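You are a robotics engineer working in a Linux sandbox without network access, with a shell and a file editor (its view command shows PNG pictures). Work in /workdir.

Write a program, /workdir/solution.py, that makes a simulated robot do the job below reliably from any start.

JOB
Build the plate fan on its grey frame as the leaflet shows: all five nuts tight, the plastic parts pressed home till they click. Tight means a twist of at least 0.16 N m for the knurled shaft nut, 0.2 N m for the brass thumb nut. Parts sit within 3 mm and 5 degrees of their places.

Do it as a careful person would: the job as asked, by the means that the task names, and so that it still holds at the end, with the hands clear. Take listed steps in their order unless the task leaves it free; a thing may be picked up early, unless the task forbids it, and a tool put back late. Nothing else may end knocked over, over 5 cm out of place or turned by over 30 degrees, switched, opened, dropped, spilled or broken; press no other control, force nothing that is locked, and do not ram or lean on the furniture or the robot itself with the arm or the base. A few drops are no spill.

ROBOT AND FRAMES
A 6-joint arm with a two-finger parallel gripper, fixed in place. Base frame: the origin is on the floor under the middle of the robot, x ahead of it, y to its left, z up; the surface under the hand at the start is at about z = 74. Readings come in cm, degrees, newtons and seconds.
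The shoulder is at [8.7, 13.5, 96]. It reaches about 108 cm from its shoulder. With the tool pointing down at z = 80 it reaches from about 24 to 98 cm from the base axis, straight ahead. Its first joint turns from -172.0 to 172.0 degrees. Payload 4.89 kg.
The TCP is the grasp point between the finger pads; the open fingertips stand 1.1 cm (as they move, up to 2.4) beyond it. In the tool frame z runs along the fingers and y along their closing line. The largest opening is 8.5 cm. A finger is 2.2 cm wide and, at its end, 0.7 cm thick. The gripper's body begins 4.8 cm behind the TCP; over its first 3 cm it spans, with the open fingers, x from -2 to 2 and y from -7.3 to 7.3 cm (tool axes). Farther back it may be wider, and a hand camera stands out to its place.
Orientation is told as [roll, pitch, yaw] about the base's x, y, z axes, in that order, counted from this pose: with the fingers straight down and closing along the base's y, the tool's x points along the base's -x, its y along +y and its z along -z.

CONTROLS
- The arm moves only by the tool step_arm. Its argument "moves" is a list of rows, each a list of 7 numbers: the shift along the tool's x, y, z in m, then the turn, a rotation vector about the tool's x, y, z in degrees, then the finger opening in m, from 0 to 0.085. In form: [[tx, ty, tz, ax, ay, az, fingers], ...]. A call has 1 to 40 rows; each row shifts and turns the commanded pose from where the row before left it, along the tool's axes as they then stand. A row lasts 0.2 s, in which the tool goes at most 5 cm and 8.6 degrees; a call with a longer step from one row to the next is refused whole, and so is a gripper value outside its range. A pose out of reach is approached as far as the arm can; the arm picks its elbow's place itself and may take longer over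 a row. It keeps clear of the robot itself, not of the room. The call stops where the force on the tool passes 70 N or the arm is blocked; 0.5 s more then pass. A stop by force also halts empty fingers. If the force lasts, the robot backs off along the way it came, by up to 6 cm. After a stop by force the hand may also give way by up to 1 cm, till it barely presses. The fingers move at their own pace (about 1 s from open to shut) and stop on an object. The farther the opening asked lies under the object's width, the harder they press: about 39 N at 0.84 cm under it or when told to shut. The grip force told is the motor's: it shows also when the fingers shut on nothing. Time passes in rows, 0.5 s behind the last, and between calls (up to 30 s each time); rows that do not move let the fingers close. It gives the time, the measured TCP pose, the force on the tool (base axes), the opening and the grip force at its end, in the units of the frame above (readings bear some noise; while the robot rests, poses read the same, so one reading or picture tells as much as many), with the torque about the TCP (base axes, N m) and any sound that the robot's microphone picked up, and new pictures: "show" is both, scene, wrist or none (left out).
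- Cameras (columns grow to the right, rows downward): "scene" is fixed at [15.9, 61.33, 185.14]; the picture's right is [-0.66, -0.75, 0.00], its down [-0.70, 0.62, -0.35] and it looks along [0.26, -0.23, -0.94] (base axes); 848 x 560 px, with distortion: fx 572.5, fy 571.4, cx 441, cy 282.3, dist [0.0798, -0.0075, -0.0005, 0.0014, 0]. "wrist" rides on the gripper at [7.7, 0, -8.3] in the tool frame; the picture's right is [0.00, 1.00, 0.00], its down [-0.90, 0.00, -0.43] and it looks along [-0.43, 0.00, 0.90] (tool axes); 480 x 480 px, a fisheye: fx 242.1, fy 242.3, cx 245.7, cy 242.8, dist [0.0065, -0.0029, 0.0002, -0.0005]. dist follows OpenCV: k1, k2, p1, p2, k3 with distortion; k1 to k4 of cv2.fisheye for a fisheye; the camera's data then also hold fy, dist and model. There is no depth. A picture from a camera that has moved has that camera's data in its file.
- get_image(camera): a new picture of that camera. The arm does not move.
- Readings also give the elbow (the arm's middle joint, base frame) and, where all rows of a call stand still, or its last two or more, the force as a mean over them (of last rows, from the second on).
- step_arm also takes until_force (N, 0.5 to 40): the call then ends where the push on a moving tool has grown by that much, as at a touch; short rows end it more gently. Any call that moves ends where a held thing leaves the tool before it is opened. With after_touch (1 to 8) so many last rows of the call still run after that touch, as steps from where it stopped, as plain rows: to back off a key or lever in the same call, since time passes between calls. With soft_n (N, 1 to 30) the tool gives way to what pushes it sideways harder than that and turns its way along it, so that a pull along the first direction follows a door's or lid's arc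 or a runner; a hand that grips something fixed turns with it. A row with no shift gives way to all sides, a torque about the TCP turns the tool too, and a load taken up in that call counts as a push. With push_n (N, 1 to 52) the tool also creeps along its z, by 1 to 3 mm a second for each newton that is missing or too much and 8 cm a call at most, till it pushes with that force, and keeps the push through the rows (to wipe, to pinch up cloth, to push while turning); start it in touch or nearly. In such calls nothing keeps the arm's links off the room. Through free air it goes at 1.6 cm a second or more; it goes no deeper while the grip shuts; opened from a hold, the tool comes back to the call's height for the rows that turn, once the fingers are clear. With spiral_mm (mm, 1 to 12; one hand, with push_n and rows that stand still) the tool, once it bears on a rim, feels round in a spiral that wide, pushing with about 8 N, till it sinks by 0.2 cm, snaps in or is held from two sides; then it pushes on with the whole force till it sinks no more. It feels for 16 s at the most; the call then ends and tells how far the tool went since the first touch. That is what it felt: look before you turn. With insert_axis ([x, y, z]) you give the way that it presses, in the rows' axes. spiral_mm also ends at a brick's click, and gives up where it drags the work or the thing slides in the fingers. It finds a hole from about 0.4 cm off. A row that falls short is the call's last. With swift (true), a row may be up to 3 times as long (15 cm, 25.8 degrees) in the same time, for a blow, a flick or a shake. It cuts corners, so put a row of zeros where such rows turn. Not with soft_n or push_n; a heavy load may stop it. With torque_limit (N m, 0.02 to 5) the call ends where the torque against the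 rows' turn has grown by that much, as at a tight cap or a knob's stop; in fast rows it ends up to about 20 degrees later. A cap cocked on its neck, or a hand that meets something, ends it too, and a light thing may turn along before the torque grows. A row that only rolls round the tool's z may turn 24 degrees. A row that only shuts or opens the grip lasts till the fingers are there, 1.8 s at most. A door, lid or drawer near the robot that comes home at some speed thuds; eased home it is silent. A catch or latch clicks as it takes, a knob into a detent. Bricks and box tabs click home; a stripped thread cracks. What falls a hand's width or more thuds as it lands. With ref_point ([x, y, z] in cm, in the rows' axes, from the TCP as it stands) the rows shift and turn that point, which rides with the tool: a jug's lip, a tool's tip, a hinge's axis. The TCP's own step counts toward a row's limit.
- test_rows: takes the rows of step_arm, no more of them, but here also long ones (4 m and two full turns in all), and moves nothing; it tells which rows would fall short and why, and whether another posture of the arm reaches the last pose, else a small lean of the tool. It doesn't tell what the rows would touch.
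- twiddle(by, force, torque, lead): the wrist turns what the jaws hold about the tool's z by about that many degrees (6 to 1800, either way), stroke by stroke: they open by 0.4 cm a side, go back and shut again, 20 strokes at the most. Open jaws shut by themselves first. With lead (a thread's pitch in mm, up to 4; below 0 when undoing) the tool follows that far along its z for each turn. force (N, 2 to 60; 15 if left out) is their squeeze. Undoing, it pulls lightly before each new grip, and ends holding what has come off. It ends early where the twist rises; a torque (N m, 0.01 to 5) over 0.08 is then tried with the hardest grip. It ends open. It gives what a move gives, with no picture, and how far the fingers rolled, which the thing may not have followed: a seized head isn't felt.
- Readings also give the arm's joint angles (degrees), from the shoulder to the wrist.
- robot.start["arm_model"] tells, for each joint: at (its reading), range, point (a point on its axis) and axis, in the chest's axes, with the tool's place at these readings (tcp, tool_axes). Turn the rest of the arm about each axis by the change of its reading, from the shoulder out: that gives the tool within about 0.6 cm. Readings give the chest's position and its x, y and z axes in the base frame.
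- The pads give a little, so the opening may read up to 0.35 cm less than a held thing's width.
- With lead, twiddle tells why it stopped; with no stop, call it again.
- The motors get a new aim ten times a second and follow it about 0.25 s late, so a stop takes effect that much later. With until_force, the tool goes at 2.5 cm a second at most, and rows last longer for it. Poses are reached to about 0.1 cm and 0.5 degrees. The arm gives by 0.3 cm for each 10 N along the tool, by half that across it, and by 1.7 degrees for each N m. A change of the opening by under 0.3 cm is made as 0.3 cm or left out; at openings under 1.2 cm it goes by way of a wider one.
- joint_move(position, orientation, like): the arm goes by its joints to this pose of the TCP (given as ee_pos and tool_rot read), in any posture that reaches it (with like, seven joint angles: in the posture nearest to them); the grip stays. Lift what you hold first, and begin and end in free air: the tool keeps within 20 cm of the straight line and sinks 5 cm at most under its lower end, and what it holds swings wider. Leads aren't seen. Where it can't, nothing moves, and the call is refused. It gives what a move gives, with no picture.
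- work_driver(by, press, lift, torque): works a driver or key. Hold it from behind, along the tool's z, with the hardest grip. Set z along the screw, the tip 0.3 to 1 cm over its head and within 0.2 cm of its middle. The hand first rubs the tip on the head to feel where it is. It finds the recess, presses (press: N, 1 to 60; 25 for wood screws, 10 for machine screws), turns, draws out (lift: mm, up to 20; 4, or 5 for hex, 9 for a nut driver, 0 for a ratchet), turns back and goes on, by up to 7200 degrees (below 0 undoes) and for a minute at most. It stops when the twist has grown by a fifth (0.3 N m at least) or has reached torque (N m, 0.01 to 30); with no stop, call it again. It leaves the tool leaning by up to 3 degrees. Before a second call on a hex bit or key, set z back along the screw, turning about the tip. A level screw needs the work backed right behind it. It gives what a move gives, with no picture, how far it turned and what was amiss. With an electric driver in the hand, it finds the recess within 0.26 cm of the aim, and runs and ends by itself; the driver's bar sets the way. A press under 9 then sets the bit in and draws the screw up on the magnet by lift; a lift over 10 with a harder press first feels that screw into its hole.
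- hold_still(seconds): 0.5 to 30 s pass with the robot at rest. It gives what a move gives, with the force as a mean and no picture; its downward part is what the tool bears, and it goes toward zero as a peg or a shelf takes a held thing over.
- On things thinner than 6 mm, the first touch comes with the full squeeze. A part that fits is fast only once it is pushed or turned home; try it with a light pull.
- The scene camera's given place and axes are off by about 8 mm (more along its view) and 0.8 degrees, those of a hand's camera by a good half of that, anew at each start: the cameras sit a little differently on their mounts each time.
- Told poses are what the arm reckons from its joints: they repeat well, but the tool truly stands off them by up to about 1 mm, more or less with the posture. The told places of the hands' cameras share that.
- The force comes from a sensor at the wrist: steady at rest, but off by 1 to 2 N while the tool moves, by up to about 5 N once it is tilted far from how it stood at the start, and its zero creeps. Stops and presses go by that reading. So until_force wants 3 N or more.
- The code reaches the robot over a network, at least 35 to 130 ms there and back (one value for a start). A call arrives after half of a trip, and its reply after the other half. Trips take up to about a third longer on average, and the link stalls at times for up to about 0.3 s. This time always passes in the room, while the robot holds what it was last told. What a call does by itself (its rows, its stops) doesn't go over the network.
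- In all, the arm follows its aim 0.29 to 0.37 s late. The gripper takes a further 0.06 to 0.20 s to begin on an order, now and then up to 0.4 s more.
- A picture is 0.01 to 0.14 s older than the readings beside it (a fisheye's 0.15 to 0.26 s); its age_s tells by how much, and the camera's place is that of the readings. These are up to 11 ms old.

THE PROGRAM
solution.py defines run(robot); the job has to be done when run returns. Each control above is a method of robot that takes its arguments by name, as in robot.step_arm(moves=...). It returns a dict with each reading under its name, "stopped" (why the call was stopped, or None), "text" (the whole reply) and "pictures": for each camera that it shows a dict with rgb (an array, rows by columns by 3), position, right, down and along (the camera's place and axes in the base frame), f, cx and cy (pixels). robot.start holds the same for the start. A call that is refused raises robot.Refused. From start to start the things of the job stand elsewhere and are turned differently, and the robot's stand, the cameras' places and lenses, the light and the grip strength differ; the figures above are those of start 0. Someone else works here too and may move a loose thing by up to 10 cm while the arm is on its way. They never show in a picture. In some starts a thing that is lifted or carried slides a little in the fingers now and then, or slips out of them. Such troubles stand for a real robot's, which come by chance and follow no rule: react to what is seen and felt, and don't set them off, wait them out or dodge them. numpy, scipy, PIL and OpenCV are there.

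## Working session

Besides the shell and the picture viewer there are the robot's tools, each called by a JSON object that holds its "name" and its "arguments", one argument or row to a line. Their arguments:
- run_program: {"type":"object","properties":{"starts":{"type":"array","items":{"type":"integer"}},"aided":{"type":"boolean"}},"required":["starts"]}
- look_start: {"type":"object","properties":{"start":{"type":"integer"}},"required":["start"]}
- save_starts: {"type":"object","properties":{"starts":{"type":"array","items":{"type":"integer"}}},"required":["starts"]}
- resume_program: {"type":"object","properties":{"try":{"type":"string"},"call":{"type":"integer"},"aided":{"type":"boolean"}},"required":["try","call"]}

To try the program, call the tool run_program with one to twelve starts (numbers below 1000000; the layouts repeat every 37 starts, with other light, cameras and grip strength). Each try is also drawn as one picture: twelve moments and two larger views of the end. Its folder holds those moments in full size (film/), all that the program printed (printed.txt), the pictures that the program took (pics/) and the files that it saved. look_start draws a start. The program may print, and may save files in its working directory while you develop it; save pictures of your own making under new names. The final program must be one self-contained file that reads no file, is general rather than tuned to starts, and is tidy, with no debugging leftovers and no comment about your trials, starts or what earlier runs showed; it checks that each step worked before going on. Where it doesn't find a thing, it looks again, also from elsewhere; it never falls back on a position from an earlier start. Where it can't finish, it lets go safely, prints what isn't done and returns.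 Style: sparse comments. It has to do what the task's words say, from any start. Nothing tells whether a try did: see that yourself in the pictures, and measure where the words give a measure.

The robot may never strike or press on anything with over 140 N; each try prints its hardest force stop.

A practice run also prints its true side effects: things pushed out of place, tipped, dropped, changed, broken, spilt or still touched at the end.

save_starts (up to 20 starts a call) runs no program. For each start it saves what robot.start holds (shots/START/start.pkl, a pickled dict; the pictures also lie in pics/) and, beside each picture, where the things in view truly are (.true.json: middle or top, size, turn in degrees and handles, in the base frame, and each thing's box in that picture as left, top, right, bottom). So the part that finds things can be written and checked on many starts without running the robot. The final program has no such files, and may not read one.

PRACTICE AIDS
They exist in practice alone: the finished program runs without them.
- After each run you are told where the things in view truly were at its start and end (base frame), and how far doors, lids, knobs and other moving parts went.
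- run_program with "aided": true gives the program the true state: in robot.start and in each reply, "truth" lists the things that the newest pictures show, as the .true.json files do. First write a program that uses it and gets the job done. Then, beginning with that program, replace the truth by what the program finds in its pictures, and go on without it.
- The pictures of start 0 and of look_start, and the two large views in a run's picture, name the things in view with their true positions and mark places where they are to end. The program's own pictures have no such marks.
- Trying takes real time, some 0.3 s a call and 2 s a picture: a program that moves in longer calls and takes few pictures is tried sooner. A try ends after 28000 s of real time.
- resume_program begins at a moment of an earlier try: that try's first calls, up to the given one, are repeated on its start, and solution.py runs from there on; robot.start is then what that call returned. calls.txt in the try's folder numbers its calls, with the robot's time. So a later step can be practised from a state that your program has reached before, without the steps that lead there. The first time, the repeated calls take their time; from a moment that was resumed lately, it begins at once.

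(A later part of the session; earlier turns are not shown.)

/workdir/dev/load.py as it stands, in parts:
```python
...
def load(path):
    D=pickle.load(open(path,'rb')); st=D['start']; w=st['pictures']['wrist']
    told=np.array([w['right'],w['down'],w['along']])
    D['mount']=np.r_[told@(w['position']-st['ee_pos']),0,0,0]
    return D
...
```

```bash
cd /workdir/dev; cat src/e_job.py; cat w.sh; cat tracer.py; cat ed.py; cat load.py; cat ev.py; cat x_drop.py
```

```text
class Job(Site):
    def locate(self, kind):
        """A loose part of this kind, measured from straight above: its shape as it lies, and its pose."""
        for spacing, height in ((16, 36), (11, 31), (8, 27), (None, None)):
            for _ in range(12):
                guesses = [find for find in self.loose if kind in (find.kind, find.kind.upright)]
                if not guesses:
                    break
                xy = max(guesses, key=lambda find: find.rank).pose
                view = self.look(xy, 24)
                self.loose = [find for find in self.loose if apart(find.pose, xy) > 9]
                finds = [find for find in self.note(view, xy, 13, 0.1)
                         if apart(find.pose, xy) < 2.5 and kind in (find.kind, find.kind.upright)]
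                for find in finds:
                    if find.kind.upright:
                        return find.kind, np.array(find.pose)
                    if find.sure:
                        x, y, yaw = find.pose
                        find.pose, share = fit_part(view, kind, (x, y, guard_turn(view, (x, y)) if kind is GUARD else yaw))
                        if share > 0.35 and (kind not in self.upset or self.stands(kind, find.pose, view)):
                            return kind, find.pose
                self.loose = [find for find in self.loose if find not in finds]
            if spacing:
                if spacing < 10:
                    self.upset.add(kind)
                self.survey(spacing, height)
        raise Failed(f"no {kind.name} was found")

    def feel_top(self, kind, lowest):
        """Sets the fingertips on the top of the part below them and gives its foot's height."""
        gap = 4.5 if kind is IMPELLER else 0.0 if kind.square or kind is CAP else 0.7 * kind.width
        length = kind.height + tip_length(gap)
        self.arm.fingers(gap)
        self.arm.rise(lowest + length - self.arm.height, 0.15, until_force=4)
        return self.arm.height - length

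    def stands(self, kind, pose, view):
        """Whether a part that may have tumbled is the right way up, by its height and the marks on its top."""
        if kind in (GUARD, IMPELLER):
            return True
        grasp = self.plan_grasp(kind, pose)
        if grasp.tilt:
            return True
        self.arm.fingers(grasp.gap)
        self.travel(at(pose, max(kind.size) + 3.0), grasp.yaw, exact=True)
        if kind in (BLOCK, CAPACITOR) and max(marked(seen, kind, pose) for seen in (view, self.picture())) < 0.3:
            return False
        return -0.22 < self.feel_top(kind, -0.5) < 0.35

    def plan_grasp(self, kind, pose, foot=0.0):
        """Where the upright hand cannot get at a part, it leans."""
        for tilts, limit in (((0,), 150), ((0, 15, 25, 35, 45), np.inf)):
            grasps = []
            for tilt in tilts:
                for turn, width in kind.sides():
                    fingers = attitude(pose[2] + turn, tilt)[:, 2]
                    tips = at(pose, foot + kind.tips + 1.1 * heading(tilt)[1]) + fingers * (1, 1, 0)
                    if width < kind.width + 0.1 or tilt and width < 7:
                        grasps.append(Grasp(tips - tip_length(width) * fingers, pose[2] + turn, tilt, width))
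            grasp = self.easiest(grasps, pose, limit)
            if grasp:
                return grasp
        raise Failed(f"the {kind.name} lies out of reach")

    def plan_roll(self, kind, pose):
        """A grasp that leans toward the camera, with the fingertips clear of the side that is to go down."""
        grasps = []
        for yaw in (pose[2], pose[2] + 180):
            tips = at(pose[:2] + min(kind.size[0] / 2 - 1.1, 0.55) * heading(yaw), kind.tips + 0.55)
            if abs(self.arm.roll(tips, yaw)) < 100:
                grasps.append(Grasp(tips - tip_length(kind.width) * attitude(yaw, -30)[:, 2], yaw, -30, kind.width))
        return self.easiest(grasps, pose, 150)

    def hover(self, kind, grasp):
        self.arm.fingers(grasp.gap)
        return self.travel(grasp.pos + (kind.height - kind.tips + 0.8) * UP, grasp.yaw, grasp.tilt, exact=True)

    def close_on(self, grasp, tolerance=0.35):
        arm = self.arm
        if not arm.rise(grasp.pos[2] - arm.pos[2], 0.3, until_force=5):
            return False
        arm.fingers(grasp.width - tolerance - 1.15)
        if abs(arm.gap - grasp.width) < tolerance:
            return True
        arm.fingers(grasp.gap)
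        return False

    def grasp(self, kind, pose, grasp):
        if not self.hover(kind, grasp):
            return False
        if not kind.upright:
            seen, share = fit_part(self.picture(), kind, pose, (5, 3, 2, 1.5))
            if share < 0.25 or apart(seen, pose) > (0.5 if grasp.tilt else 0.25):
                return False
        if not self.close_on(grasp, 0.8 if kind.upright else 0.35):
            return False
        self.hold = Hold(kind, pose, grasp, self.arm, self.picture())
        self.loose = [find for find in self.loose if apart(find.pose, pose) > 2]
        self.lift()
        return True

    def holding(self):
        return abs(self.arm.gap - self.hold.gap) < 0.5

    def let_go(self):
        self.arm.fingers(self.hold.gap + 1.0)
        self.hold = None

    def put_down(self, spot=None, roll=False):
        """Sets the held part on the bench at spot, rolled a quarter turn if asked, or else back where it was."""
        hold, taken, grasp = self.hold, self.hold.grasp, None
        if spot is not None:
            tilt, foot, span = (taken.tilt + 90, hold.end, 60) if roll else (taken.tilt, hold.foot, 165)
            yaws = self.arm.outward(spot) + np.arange(-span, span + 1, 15)
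            grasp = self.easiest([Grasp(spot - attitude(yaw, tilt) @ foot, yaw, tilt, taken.width) for yaw in yaws], spot, 300)
        if grasp is None:
            grasp, spot = taken, hold.source
        if self.holding() and self.travel(grasp.pos + 2.5 * UP, grasp.yaw, grasp.tilt):
            self.arm.rise(-3.0, 0.15, until_force=4)
        kind = hold.kind.upright or hold.kind
        self.upset.add(kind)
        self.loose += [Find(kind, (*xy[:2], 0.0), 1.0) for xy in ([spot] if self.holding() else [self.arm.pos, hold.source])]
        self.let_go()
        self.lift()

    def pick(self, kind):
        """A tumbled part is first rolled upright, and a far one set down where the upright hand gets at it."""
        for _ in range(14):
            shape, pose = self.locate(kind)
            roll = self.plan_roll(shape, pose) if shape.upright else None
            grasp = roll or self.plan_grasp(shape, pose)
            spot = self.free_spot(shape, pose, 30 if roll else 0) if grasp.tilt or shape.upright else None
            if not self.grasp(shape, pose, grasp):
                self.upset.add(kind)
            elif spot is None:
                return
            else:
                self.put_down(spot, grasp is roll)
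        raise Failed(f"the {kind.name} could not be picked up")

    def way_nearer(self, places):
        """The shortest slide of the frame over bare mat that brings these places on it into reach."""
        home = bearing_of(self.arm.axis[:2] - self.frame[:2])
        grounds = [Ground(self.look(self.frame[:2] + 17 * heading(home + turn), 30), self.frame, 48) for turn in (-80, 0, 80)]
        points = lattice(self.frame, 42, 0.5).reshape(-1, 3)
        points = points[~np.any([ground.behind(ground.mat, points) for ground in grounds], axis=0)]
        points = points[beyond_frame(local(points, self.frame)) > 0.7]
        weights = np.where(self.on_bench(points), 1.0, 10.0)
        ways = []
        for turn in range(-80, 81, 8):
            swept = np.zeros(len(points), bool)
            for length in range(1, 26):
                shift = length * np.r_[heading(home + turn), 0.0]
                swept |= beyond_frame(local(points - shift, self.frame)) < min(0.2 * length, 2.0)
                if self.in_reach(placed(places, self.frame) + shift, 2.5).all():
                    ways.append((length + 3 * weights[swept].sum(), shift))
                    break
        if not ways:
            raise Failed("the frame stands out of reach")
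        return min(ways, key=lambda way: way[0])[1]

    def bring_near(self, step):
        """Slides the frame, held at its axis, until the upright hand reaches the step's seat."""
        places = [(*place, 0.0) for place in (STUDS if step.place in STUDS else [step.place])]
        for _ in range(4):
            self.measure_frame(step.place)
            if self.in_reach(placed(places, self.frame), 1.0).all():
                return
            shift = self.way_nearer(places)
            self.measure_frame(SHAFT)
            kind, foot = [(SPINDLE, 0.0), *((done.kind, done.home) for done in self.fitted if done.place == SHAFT)][-1]
            grasp = self.plan_grasp(kind, self.frame, foot)
            if self.hover(kind, grasp) and self.close_on(grasp):
                start = self.arm.pos
                self.arm.shift(shift, 0.3, until_force=30)
                self.frame[:2] += (self.arm.pos - start)[:2]
                self.arm.fingers(grasp.gap)
        raise Failed("the frame could not be brought into reach")

    def seat_yaw(self, step):
        period = step.kind.period or 90
        out = self.arm.outward(placed([*step.place, 0.0], self.frame))
        return out + wrap(self.frame[2] - self.hold.turn - out, period)

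    def seat(self, step, foot):
        """The TCP's place and yaw that hold the part over its seat, with its foot at this height."""
        yaw = self.seat_yaw(step)
        return placed([*step.place, foot], self.frame) - attitude(yaw) @ self.hold.foot, yaw

    def lower(self, step):
        """Down until the part rests; where it hangs on an edge, the hand pushes lightly, then feels for the hole."""
        arm = self.arm
        if step.snug < step.clear - 1:
            if arm.rise(step.snug + 0.9 + self.hang - arm.height, 0.3, until_force=4):
                arm.move(*self.seat(step, step.snug + 0.3), exact=True)
        stalls = 0
        while stalls < 3 and self.holding():
            before = arm.height
            arm.rise(step.rest - 0.3 + self.hang - arm.height, 0.15, until_force=4)
            if arm.height - self.hang < step.rest + 0.2:
                arm.stay(3, push_n=5)
                return arm.height - self.hang > step.home - 0.18 and self.holding()
            if before - arm.height < 0.1:
                stalls += 1
                if stalls == 1:
                    arm.stay(4, push_n=8)
                elif stalls == 2:
                    arm.stay(4, push_n=8, spiral_mm=2.5)
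        return False

    def fell_on_seat(self, step):
        """Whether a part that has slipped out lies on its seat; the hand then holds it again."""
        grasp = Grasp(*self.seat(step, step.rest), 0.0, self.hold.grasp.width, play=1.0)
        return (apart(self.arm.pos, grasp.pos) < 4 and self.hover(step.kind, grasp) and self.close_on(grasp)
                and self.hold.slide(self.picture()) < 6)

    def insert(self, step):
        for _ in range(2):
            if self.holding() and self.travel(*self.seat(step, step.clear + 0.6), exact=True):
                view = self.picture()
                if self.holding() and (self.hold.slide(view) > 1 or not self.frame_stayed(view, step.place)):
                    return False
                if self.lower(step):
                    return True
            if not self.holding():
                return self.fell_on_seat(step)
            if step.kind is not GUARD:
                self.measure_frame(step.place)
        return False

    def press(self, step):
        arm = self.arm
        self.let_go()
        arm.rise(step.kind.height - step.kind.tips + 0.9, 1.0)
        self.feel_top(step.kind, step.home - 0.4)
        for force in range(8, 37, 4):
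            if "snap" in arm.heard or "click" in arm.heard:
                return
            arm.stay(5, push_n=force)
        if "snap" not in arm.heard and "click" not in arm.heard:
            raise Failed(f"the {step.kind.name} did not click")

    def tighten(self, step):
        arm = self.arm
        self.hold = None
        for _ in range(7):
            reply = arm.take(self.robot.twiddle(by=1800, lead=step.pitch, torque=step.twist))
            arm.grip = arm.gap
            if "rose to the torque" in reply["text"]:
                arm.rise(step.kind.height + 1.0, 1.0)
                if self.feel_top(step.kind, step.home - 0.4) < step.home + 0.25:
                    return
                break
        raise Failed(f"the {step.kind.name} did not go tight on its seat")

    def fit(self, step):
        for _ in range(8):
            self.bring_near(step)
            self.pick(step.kind)
            self.arm.heard = ""
            if self.insert(step):
                break
            self.put_down()
        else:
            raise Failed(f"the {step.kind.name} did not go onto its seat")
        if step.pressed:
            self.press(step)
        elif step.pitch:
            self.tighten(step)
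        else:
            self.let_go()
        self.lift()
        self.fitted.append(step)

    def build(self):
        if self.frame is None:
            self.calibrate()
        for step in LEAFLET[len(self.fitted):]:
            self.fit(step)

    def withdraw(self):
        if self.hold is not None:
            self.put_down()
        self.lift()
        self.arm.rise(8.0, 2.0)


def run(robot):
    job = Job(robot)
    try:
        job.build()
    except (Failed, robot.Refused) as trouble:
        left = ", ".join(step.kind.name for step in LEAFLET[len(job.fitted):])
        print(f"Stopped: {trouble}. Not fitted: {left}.")
    else:
        print("The fan is built.")
    job.withdraw()
#!/bin/sh
# w.sh [args for tracer.run]; snapshots the code so that later edits don't disturb a run
cat > /workdir/solution.py <<X
import sys
sys.path.insert(0,'/workdir/dev')
def run(robot):
    import tracer
    tracer.run(robot$1)
X
import pickle,time,os,sys,numpy as np
import fan
from spy import Spy
def fmt(x):
    if isinstance(x,fan.Step): return f'{x.kind.name}@{x.place}'
    if isinstance(x,fan.Kind): return x.name+('~'+fmt(x.size[:2])+fmt(x.top) if x.upright else '')
    if isinstance(x,fan.Grasp): return 'G'+fmt((x.pos-(0,0,74),x.yaw,x.tilt,x.width))
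    if isinstance(x,fan.View): return 'view'
    if isinstance(x,(tuple,list,np.ndarray)): return '('+' '.join(fmt(y) for y in x)+')'
    if isinstance(x,(float,np.floating)): return f'{x:.2f}'
    return str(x)
def run(robot,state=None,body=None,pics=True):
    spy=Spy(robot); t0=time.time(); ev=open('events.txt','w'); jobs=[]
    def say(*a):
        l=f'{spy.n} '+' '.join(a); ev.write(l+'\n'); ev.flush(); spy.note(l)
    def hook(cls,name,extra=None):
        fn=getattr(cls,name)
        def w(self,*a,**k):
            try: r=fn(self,*a,**k)
            except Exception as e: say(name,*map(fmt,a),'RAISED',repr(e)); raise
            say(name,*map(fmt,a),'->',fmt(r),extra(self,r) if extra else ''); return r
        setattr(cls,name,w)
    J=fan.Job
    for n in ('locate','free_spot','put_down','insert','feel_top','survey','way_nearer','recover','plan_grasp','close_on','frame_stayed','stands','plan_roll','fell_on_seat'):
        if hasattr(J,n): hook(J,n)
    hook(J,'grasp',lambda s,r:f'gap {s.arm.gap} yaw {s.arm.yaw:.0f} tilt {s.arm.tilt:.0f} '+(fmt(s.hold.foot) if s.hold else ''))
    hook(J,'lower',lambda s,r:f'foot {s.arm.height-s.hang:.2f} F {s.arm.reply["contact_force"]}')
    hook(J,'fit_frame',lambda s,r:'d'+fmt(r[0][:3]-s.frame)); hook(fan.Hold,'slide')
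    hook(J,'calibrate',lambda s,r:fmt(s.mount)+fmt(s.frame)); hook(J,'find_frame',lambda s,r:fmt(s.frame))
    hook(J,'press',lambda s,r:f'F {s.arm.reply["contact_force"]} h {s.arm.height:.2f} {s.arm.heard}'); hook(J,'tighten')
    fp=fan.fit_part
    def fit_part(view,kind,pose,*a):
        r=fp(view,kind,pose,*a); say('fit_part',kind.name,'d'+fmt(r[0]-pose),fmt(r[1])); return r
    fan.fit_part=fit_part
    pic=J.picture
    def picture(s):
        v=pic(s); tag=sys._getframe(1).f_code.co_name
        if tag=='look': tag=sys._getframe(2).f_code.co_name.strip('<>')
        if pics: pickle.dump(dict(tag=tag,cam=v.picture,ee=s.arm.pos,rot=s.arm.rot,gap=s.arm.gap,mount=s.mount,frame=s.frame,n=len(s.fitted),truth=spy.last.get('truth')),open(f'p{spy.n:04d}_{tag}.pkl','wb'))
        return v
    J.picture=picture
    holding=J.holding
    def holding2(s):
        r=holding(s)
        if not r and not getattr(s.hold,'told',0):
            s.hold.told=1; o=spy.get_image(camera='wrist'); key={'shaft nut':'shaft nut','thumb nut':'thumb'}.get(s.hold.kind.name,s.hold.kind.name)
            pickle.dump(dict(tag='slip',cam=o['pictures']['wrist'],ee=s.arm.pos,rot=s.arm.rot,gap=s.arm.gap,mount=s.mount,frame=s.frame,n=len(s.fitted),truth=o.get('truth')),open(f'p{spy.n:04d}_slip.pkl','wb'))
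            say('SLIP False',s.hold.kind.name,'tcp',fmt(s.arm.pos-(0,0,74)),'src',fmt(s.hold.source),str([(q['centre'],q['tilt']) for q in o.get('truth',[]) if key in q['name']]))
        return r
    J.holding=holding2
    fit=J.fit
    def fit2(s,step):
        fit(s,step); say('DONE',fmt(step),f'real {time.time()-t0:.0f}s cpu {time.process_time():.0f}s')
        pickle.dump(dict(mount=s.mount,frame=s.frame,n=len(s.fitted),loose=[(f.kind.name,f.pose,f.likeness,f.rival) for f in s.loose if not f.kind.upright],grounds=s.grounds,camera=s.camera),open(f'state{spy.n}.pkl','wb'))
    J.fit=fit2
    init=J.__init__
    def init2(s,r):
        if state:
            st=pickle.load(open(state,'rb')); K={q.kind.name:q.kind for q in fan.LEAFLET}
            s.robot=r; s.arm=fan.Arm(r); s.hold=None; s.upset=set()
            s.mount,s.frame,s.grounds,s.camera=st['mount'],st['frame'],st['grounds'],st['camera']; s.fitted=list(fan.LEAFLET[:st['n']]); s.loose=[fan.Find(K[a],*b) for a,*b in st['loose']]
        else: init(s,r)
    J.__init__=init2
    if body: body(J(spy),say)
    else: fan.run(spy)
    print(f'real {time.time()-t0:.0f}s')
def sub(f,a,b):
    f='/workdir/dev/src/'+f; s=open(f).read(); assert s.count(a)==1,(f,a,s.count(a)); open(f,'w').write(s.replace(a,b))
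def between(f,a,b,new):
    f='/workdir/dev/src/'+f; s=open(f).read(); assert s.count(a)==1,(f,a,s.count(a)); i=s.index(a); j=s.index(b,i) if b else len(s); open(f,'w').write(s[:i]+new+s[j:])
A,M,B,C,D,J='a_head.py','a_models.py','b_arm.py','c_view.py','d_site.py','e_job.py'
import pickle,numpy as np,types,time,cv2
from fan import *
from mont import mont
def load(path):
    D=pickle.load(open(path,'rb')); st=D['start']; w=st['pictures']['wrist']
    told=np.array([w['right'],w['down'],w['along']])
    D['mount']=np.r_[told@(w['position']-st['ee_pos']),0,0,0]
    return D
def mk(d,mount):
    if d['cam']['model']!='fisheye': return View(d['cam'])
    a=types.SimpleNamespace(pos=np.array(d['ee']),rot=np.array([d['cam'][k] for k in('right','down','along')]).T@np.array([[0,1,0],[-.9028,0,-.4301],[-.4301,0,.9028]]),gap=d['gap'])
    return View(d['cam'],a,mount)
def overlay(v,P,k=2,col=(255,0,0),im=None,mask=True):
    if im is None:
        im=np.clip(v.rgb,0,255).astype('u1')
        if mask: im[v.usable==0]=im[v.usable==0]//2+np.array([60,0,60],'u1')
        im=cv2.resize(im,None,fx=k,fy=k,interpolation=cv2.INTER_CUBIC)
    for u in v.project(P): cv2.circle(im,tuple(int(round(x)) for x in (u+.5)*k-.5),1,col,-1)
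    return im
import glob
def V(f):
    d=pickle.load(open(f,'rb')); a=types.SimpleNamespace(pos=d['ee'],rot=d['rot'],gap=d['gap']); v=View(d['cam'],a,d['mount']); v.d=d; return v
def P(run,pat=''): return [f for f in sorted(glob.glob(f'/workdir/runs/{run}/p[0-9]*.pkl')) if pat in f.split('/')[-1]]
def tile(f,name,half=4,h=None,idx=0):
    v=V(f); ts=sorted([q for q in v.d['truth'] if name in q['name']],key=lambda q:apart(q['centre'],v.pos)); t=ts[idx]
    x,y,rgb,seen=v.plan(t['centre'],half,(t['foot_top_z'][1]-74) if h is None else h,half/100); return np.clip(rgb,0,255).astype('u1'),t
def byn(run,n,pat): return [f for f in P(run,pat) if pickle.load(open(f,'rb'))['n']==n]
import sys,glob,re
# anomalies in the events of a run
for d in sorted(glob.glob(f'/workdir/runs/{sys.argv[1]}*')):
    L=open(d+'/events.txt').read().split('\n'); print('==',d.split('/')[-1],sum('DONE' in l for l in L),'done',[l for l in L if 'DONE' in l][-1:][0].split('real')[1] if any('DONE' in l for l in L) else '')
    skip=sys.argv[2] if len(sys.argv)>2 else '@@@'
    for l in L:
        w=l.split()
        if len(w)<2: continue
        if re.search(skip,l): break
        bad='False' in l or 'RAISED' in l or w[1] in('put_down','way_nearer','recover') or (w[1]=='slide' and w[-1]!='0') or (w[1] in('survey','find_frame') and int(w[0])>80)
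        if w[1]=='fit_frame':
            m=re.search(r'\) ([\d.]+) (\d+)\) d\((\S+) (\S+) (\S+)\)',l); sh,met,dx,dy,dt=map(float,m.groups()); n=sum('DONE' in q for q in L[:L.index(l)])
            bad=sh<(0.4 if n>=15 else 0.65) or abs(dx)>.12 or abs(dy)>.12 or abs(dt)>.6
        if w[1]=='fit_part': bad=float(w[-1])<0.5
        if bad: print('  ',l[:150])
from fan import *
import time
NAMES=['sleeve','thumb nut','shaft nut','terminal block','capacitor','nose cap','spacer','sleeve','thumb nut','bearing','stator','rotor','cover']
def body(job,say):
    job.calibrate(); K={s.kind.name:s.kind for s in LEAFLET}
    seed=int(abs(job.frame[0]*1000+job.frame[1]*77))%100000; rng=np.random.default_rng(seed)
    job.survey(16,36); t0=time.time(); note=job.note; ban=[]
    def note2(*a):
        f=note(*a); bad=[q for q in f if any((q.kind.upright or q.kind) is k and apart(q.pose,p)<2 for k,p in ban)]
        job.loose=[q for q in job.loose if q not in bad]; return [q for q in f if q not in bad]
    job.note=note2
    for name in rng.choice(NAMES,6,replace=False):
        if time.time()-t0>1100: break
        kind=K[name]; ban.clear()
        try:
            job.pick(kind); src=job.hold.source
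            ban[:]=[(kind,f.pose) for f in job.known() if f.kind is kind]
            job.loose=[q for q in job.loose if (q.kind.upright or q.kind) is not kind]
            d=apart(src,job.frame); xy=src[:2]+(job.frame[:2]-src[:2])*rng.uniform(0,max(0,1-19/d))
            if xy[0]<33: xy[0]=33
            job.travel(at(xy,14),job.arm.outward(xy)+rng.uniform(-90,90),rng.uniform(10,55))
            job.arm.fingers(job.hold.gap+1.5); job.arm.stay(5); job.hold.told=1; job.put_down(); n0=job.robot.n
            job.pick(kind)
            key={'thumb nut':'thumb'}.get(name,name); tr=[q for q in job.robot.seen if key in q['name'] and apart(q['centre'],job.hold.source)<2]
            say('RESULT',name,'calls',str(job.robot.n-n0),'tilt',str([q['tilt'] for q in tr])); print(name,job.robot.n-n0,[q['tilt'] for q in tr],end='; ')
            job.put_down()
        except Failed as e:
            say('RESULT',name,'FAILED',str(e)); print(name,'FAILED',e,end='; ')
            if job.hold: job.put_down()
```

```bash
cd /workdir/runs; grep -n -E "plan_roll|free_spot|put_down|RESULT|locate" 021_start74/events.txt | sed -n 1,40p | cut -c1-170; echo; grep -n -E "plan_roll|free_spot|put_down|RESULT|locate" 021_start79/events.txt | sed -n 1,50p | cut -c1-170; grep -n "^39[5-9] " 021_start74/log.txt | cut -c1-600
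```

```text
5:40 locate stator -> (stator (67.82 27.58 0.00)) 
10:61 put_down -> None 
12:87 locate stator -> (stator~(2.91 5.39)4.10 (59.34 25.94 13.24)) 
13:87 plan_roll stator~(2.91 5.39)4.10 (59.34 25.94 13.24) -> None 
15:90 free_spot stator~(2.91 5.39)4.10 (59.34 25.94 13.24) 0 -> (73.40 16.00 74.00) 
18:108 put_down (73.40 16.00 74.00) False -> None 
19:110 locate stator -> (stator~(2.80 5.12)4.49 (72.44 15.96 90.00)) 
20:111 plan_roll stator~(2.80 5.12)4.49 (72.44 15.96 90.00) -> G((72.44 15.23 3.13) 90.00 -30 5.12) 
21:113 free_spot stator~(2.80 5.12)4.49 (72.44 15.96 90.00) 30 -> (68.40 9.00 74.00) 
24:129 put_down (68.40 9.00 74.00) True -> None 
29:143 locate stator -> (stator (68.67 9.11 0.00)) 
34:158 RESULT stator calls 97 tilt [180]
35:164 put_down -> None 
37:166 locate rotor -> (rotor (40.83 3.69 0.00)) 
42:188 put_down -> None 
47:204 locate rotor -> (rotor (41.64 17.37 0.00)) 
52:219 RESULT rotor calls 31 tilt [0]
53:225 put_down -> None 
55:227 locate sleeve -> (sleeve (31.25 48.23 0.00)) 
60:244 put_down -> None 
61:248 locate sleeve -> (sleeve~(3.75 1.61)1.60 (30.40 50.84 133.60)) 
62:249 plan_roll sleeve~(3.75 1.61)1.60 (30.40 50.84 133.60) -> G((30.85 50.37 2.79) 133.60 -30 1.61) 
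63:253 free_spot sleeve~(3.75 1.61)1.60 (30.40 50.84 133.60) 30 -> (37.40 62.00 74.00) 
66:269 put_down (37.40 62.00 74.00) True -> None 
71:279 locate sleeve -> (sleeve (37.51 61.91 0.00)) 
76:291 RESULT sleeve calls 47 tilt [0]
77:297 put_down -> None 
79:299 locate thumb nut -> (thumb nut (34.26 81.62 0.00)) 
84:320 put_down -> None 
89:330 locate thumb nut -> (thumb nut (41.88 61.88 0.00)) 
94:343 RESULT thumb nut calls 23 tilt []
95:349 put_down -> None 
97:351 locate shaft nut -> (shaft nut (35.87 23.78 0.00)) 
102:370 put_down -> None 
103:372 locate shaft nut -> (shaft nut~(1.68 2.79)2.51 (38.76 26.96 168.69)) 
104:372 plan_roll shaft nut~(1.68 2.79)2.51 (38.76 26.96 168.69) -> None 
106:377 free_spot shaft nut~(1.68 2.79)2.51 (38.76 26.96 168.69) 0 -> (44.40 5.00 74.00) 
109:395 put_down (44.40 5.00 74.00) False -> None 
110:397 locate shaft nut -> (shaft nut~(1.73 2.79)2.44 (44.44 4.87 168.69)) 
111:398 plan_roll shaft nut~(1.73 2.79)2.44 (44.44 4.87 168.69) -> None 

5:35 locate sleeve -> (sleeve (30.97 72.82 0.00)) 
10:55 put_down -> None 
12:87 locate sleeve -> (sleeve~(4.97 1.66)1.60 (61.97 69.88 127.48)) 
13:87 plan_roll sleeve~(4.97 1.66)1.60 (61.97 69.88 127.48) -> None 
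15:90 free_spot sleeve~(4.97 1.66)1.60 (61.97 69.88 127.48) 0 -> (63.85 58.72 74.00) 
18:103 locate sleeve -> (sleeve~(3.83 1.76)1.60 (51.07 57.45 57.99)) 
19:103 plan_roll sleeve~(3.83 1.76)1.60 (51.07 57.45 57.99) -> None 
21:106 free_spot sleeve~(3.83 1.76)1.60 (51.07 57.45 57.99) 0 -> (64.85 58.72 74.00) 
24:116 locate sleeve -> (sleeve~(4.99 2.20)1.60 (54.39 68.72 33.69)) 
25:116 plan_roll sleeve~(4.99 2.20)1.60 (54.39 68.72 33.69) -> None 
27:119 free_spot sleeve~(4.99 2.20)1.60 (54.39 68.72 33.69) 0 -> (37.85 68.72 74.00) 
30:132 locate sleeve -> (sleeve~(3.81 1.73)1.60 (51.04 57.46 60.95)) 
31:132 plan_roll sleeve~(3.81 1.73)1.60 (51.04 57.46 60.95) -> None 
33:136 free_spot sleeve~(3.81 1.73)1.60 (51.04 57.46 60.95) 0 -> (62.85 58.72 74.00) 
36:153 put_down (62.85 58.72 74.00) False -> None 
37:156 locate sleeve -> (sleeve~(3.77 1.54)1.60 (62.82 58.72 50.19)) 
38:156 plan_roll sleeve~(3.77 1.54)1.60 (62.82 58.72 50.19) -> None 
40:159 free_spot sleeve~(3.77 1.54)1.60 (62.82 58.72 50.19) 0 -> (66.85 53.72 74.00) 
43:175 put_down (66.85 53.72 74.00) False -> None 
44:177 locate sleeve -> (sleeve~(3.78 1.55)1.60 (66.80 53.72 167.91)) 
45:177 plan_roll sleeve~(3.78 1.55)1.60 (66.80 53.72 167.91) -> None 
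47:180 free_spot sleeve~(3.78 1.55)1.60 (66.80 53.72 167.91) 0 -> (64.85 60.72 74.00) 
50:199 put_down (64.85 60.72 74.00) False -> None 
51:201 locate sleeve -> (sleeve~(3.73 1.54)1.60 (64.82 60.69 21.37)) 
52:202 plan_roll sleeve~(3.73 1.54)1.60 (64.82 60.69 21.37) -> G((64.21 60.45 2.79) 21.37 -30 1.54) 
53:204 free_spot sleeve~(3.73 1.54)1.60 (64.82 60.69 21.37) 30 -> (67.85 16.72 74.00) 
56:223 put_down (67.85 16.72 74.00) True -> None 
61:236 locate sleeve -> (sleeve (67.83 16.67 0.00)) 
66:250 RESULT sleeve calls 195 tilt [0]
67:256 put_down -> None 
69:258 locate bearing -> (bearing (36.01 42.45 0.00)) 
74:278 put_down -> None 
79:293 locate bearing -> (bearing (31.03 36.66 0.00)) 
88:317 locate bearing -> (bearing (31.04 36.66 0.00)) 
97:336 locate bearing -> (bearing (31.06 36.61 0.00)) 
106:363 locate bearing -> (bearing (31.05 36.62 0.00)) 
115:389 locate bearing -> (bearing (31.06 36.60 0.00)) 
124:415 locate bearing -> (bearing (31.02 36.58 0.00)) 
129:426 RESULT bearing calls 148 tilt [180]
130:432 put_down -> None 
132:434 locate thumb nut -> (thumb nut (31.39 79.04 0.00)) 
137:455 put_down -> None 
142:468 locate thumb nut -> (thumb nut~(2.16 2.32)1.72 (34.67 69.71 180.00)) 
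143:468 plan_roll thumb nut~(2.16 2.32)1.72 (34.67 69.71 180.00) -> None 
145:472 free_spot thumb nut~(2.16 2.32)1.72 (34.67 69.71 180.00) 0 -> (31.85 61.72 74.00) 
148:491 put_down (31.85 61.72 74.00) False -> None 
149:495 locate thumb nut -> (thumb nut~(2.00 2.08)2.08 (31.65 61.80 180.00)) 
150:496 plan_roll thumb nut~(2.00 2.08)2.08 (31.65 61.80 180.00) -> G((30.35 61.80 2.78) 360.00 -30 2.08) 
151:498 free_spot thumb nut~(2.00 2.08)2.08 (31.65 61.80 180.00) 30 -> (28.85 66.72 74.00) 
154:516 put_down (28.85 66.72 74.00) True -> None 
503:395 step 10  p[44.43, 4.95, 16.05] r[-0.1, 0.0, -12.7] F[-0.5, 0.8, -0.2] M[-0.09, -0.05, 0.0] g3.67/0.1 | joints allow a turn about the tool's z of: [170.0, -170.0]
505:396 step 6  p[51.84, 3.42, 16.06] r[-0.1, 0.0, -12.7] F[-0.7, 0.4, 0.8] M[-0.04, -0.09, 0.01] g3.65/0.1 | joints allow a turn about the tool's z of: [170.0, -170.0]
506:397 get_  {'camera': 'wrist'}
508:398 test 6 
510:399 test 4 
```

```bash
cd /workdir; cat dev/spy.py; ls runs/021_start74 | head -20; python3 -c "
import pickle
d=pickle.load(open('shots/0/start.pkl','rb')); print(d['arm_model'])"
```

```text
import numpy as np,time,pickle
class Spy:
    """logs every call into log.txt"""
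    def __init__(s,r):
        s.r=r; s.start=r.start; s.Refused=r.Refused; s.n=0; s.f=open('log.txt','w'); s.truth={}; s.last=None; s.t0=time.time()
    def note(s,*a):
        s.f.write('# '+' '.join(str(x) for x in a)+'\n'); s.f.flush()
    def __getattr__(s,name):
        fn=getattr(s.r,name)
        def call(**k):
            o=fn(**k); s.n+=1; s.last=o
            kk={a:b for a,b in k.items() if a!='moves'}
            l=f"{s.n} {name[:4]} {len(k['moves']) if 'moves' in k else ''} {kk if kk else ''}"
            if 'ee_pos' in o:
                p=np.array(o['ee_pos'])-(0,0,74)
                l+=f" p{p.round(2).tolist()} r{np.round(o['tool_rot'],1).tolist()} F{np.round(o.get('mean force',o['contact_force']),1).tolist()} M{np.round(o['moment'],2).tolist()} g{o['finger_gap']}/{o['grasp_force']}"
                ex=[x for x in o['text'].split('\n') if not x.startswith(('time','ee_pos','tool_rot','contact_force','moment','finger_gap','grasp_force','joint angles','elbow','chest','mean force','truth'))]
                if ex: l+=' | '+' | '.join(ex)[:400]
            s.f.write(l+'\n'); s.f.flush()
            if 'truth' in o and name=='get_image': s.seen=o['truth']
            return o
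        return call
calls.txt
events.txt
film
film.png
log.txt
p0003_find_frame.pkl
p0005_calibrate.pkl
p0007_calibrate.pkl
p0009_calibrate.pkl
p0011_calibrate.pkl
p0013_calibrate.pkl
p0015_calibrate.pkl
p0018_survey.pkl
p0020_survey.pkl
p0022_survey.pkl
p0024_survey.pkl
p0026_survey.pkl
p0028_survey.pkl
p0030_survey.pkl
p0032_survey.pkl
{'at': [-11.33, 1.66, 0.0, 107.5, 109.09, 90.01, -11.33], 'range': [[-170.0, 170.0], [-95.0, 112.0], [0.0, 0.0], [2.0, 164.0], [-66.0, 273.0], [-170.0, 170.0], [-175.0, 175.0]], 'point': [[6.0, 0.0, 0.0], [8.71, 13.53, 0.0], [8.71, 13.53, 0.0], [7.34, 0.44, 42.48], [43.65, -6.83, 29.62], [46.15, 5.62, 29.62], [55.94, 3.66, 19.61]], 'axis': [[0.0, 0.0, 1.0], [0.1965, 0.9805, 0.0], [0.0, 0.0, 0.0], [0.1965, 0.9805, 0.0], [-0.1965, -0.9805, 0.0], [-0.9805, 0.1965, 0.0011], [-0.0012, 0.0, -1.0]], 'slides': [False, False, False, False, False, False, False], 'tcp': [55.92, 3.66, 5.4], 'tool_axes': [[-1.0, -0.0001, 0.0012], [-0.0001, 1.0, 0.0], [-0.0012, 0.0, -1.0]]}
```

```bash
cd /workdir/runs; grep -H -E "SLIP|slide view -> [1-9i]" 018_*/events.txt | cut -c1-200; for d in 018_*; do echo $d $(grep -c DONE $d/events.txt) $(grep -E "Stopped|built" $d/printed.txt | cut -c1-90); done
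```

```text
018_start37/events.txt:495 slide view -> 1 
018_start38/events.txt:131 slide view -> 1 
018_start38/events.txt:156 slide view -> 1 
018_start38/events.txt:576 slide view -> 1 
018_start39/events.txt:554 slide view -> 1 
018_start39/events.txt:584 slide view -> 1 
018_start41/events.txt:95 slide view -> 1 
018_start41/events.txt:421 slide view -> 7 
018_start41/events.txt:448 SLIP False cover tcp (64.71 17.08 17.03) src (66.30 4.09 86.92) []
018_start41/events.txt:573 SLIP False sleeve tcp (31.25 80.12 17.00) src (31.20 80.21 0.00) [([33.0, 69.9, 75.8], 0), ([34.4, 80.1, 74.8], 90), ([52.3, 49.2, 81.4], 0), ([40.1, 64.9, 75.8], 0)]
018_start42/events.txt:354 SLIP False capacitor tcp (53.73 57.65 16.39) src (53.75 57.69 55.47) [([53.6, 57.7, 75.3], 0)]
018_start42/events.txt:459 slide view -> 1 
018_start42/events.txt:489 slide view -> 1 
018_start46/events.txt:205 SLIP False rotor tcp (56.74 24.36 18.65) src (56.79 24.37 0.00) [([56.8, 24.4, 76.9], 0)]
018_start46/events.txt:466 slide view -> 3 
018_start46/events.txt:751 SLIP False guard tcp (77.06 17.07 19.27) src (77.06 17.07 84.92) [([56.4, 56.3, 81.4], 0), ([72.3, 57.8, 81.4], 0), ([73.8, 41.9, 81.4], 0), ([57.9, 40.3, 81.4], 0), ([77.1,
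018_start47/events.txt:96 slide view -> 1 
018_start48/events.txt:164 slide view -> 1 
018_start6/events.txt:279 SLIP False nose cap tcp (44.79 -38.43 15.75) src (27.07 -55.57 0.00) [([49.6, -41.7, 76.6], 102)]
018_start6/events.txt:545 slide view -> 1 
018_start6/events.txt:558 slide view -> 1 
018_start7/events.txt:128 slide view -> 3 
018_start7/events.txt:197 slide view -> 1 
018_start7/events.txt:261 slide view -> 6 
018_start7/events.txt:530 slide view -> 1 
018_start7/events.txt:557 slide view -> 1 
018_start37 20 The fan is built.
018_start38 20 The fan is built.
018_start39 20 The fan is built.
018_start40 20 The fan is built.
018_start41 14 Stopped: no sleeve was found. Not fitted: sleeve, guard, thumb nut, thumb nut, thumb nut,
018_start42 20 The fan is built.
018_start45 11 Stopped: the sleeve could not be picked up. Not fitted: sleeve, sleeve, sleeve, sleeve, gu
018_start46 19 Stopped: the thumb nut lies out of reach. Not fitted: thumb nut.
018_start47 20 The fan is built.
018_start48 20 The fan is built.
018_start6 7 Stopped: the nose cap did not go onto its seat. Not fitted: nose cap, terminal block, capa
018_start7 20 The fan is built.
```

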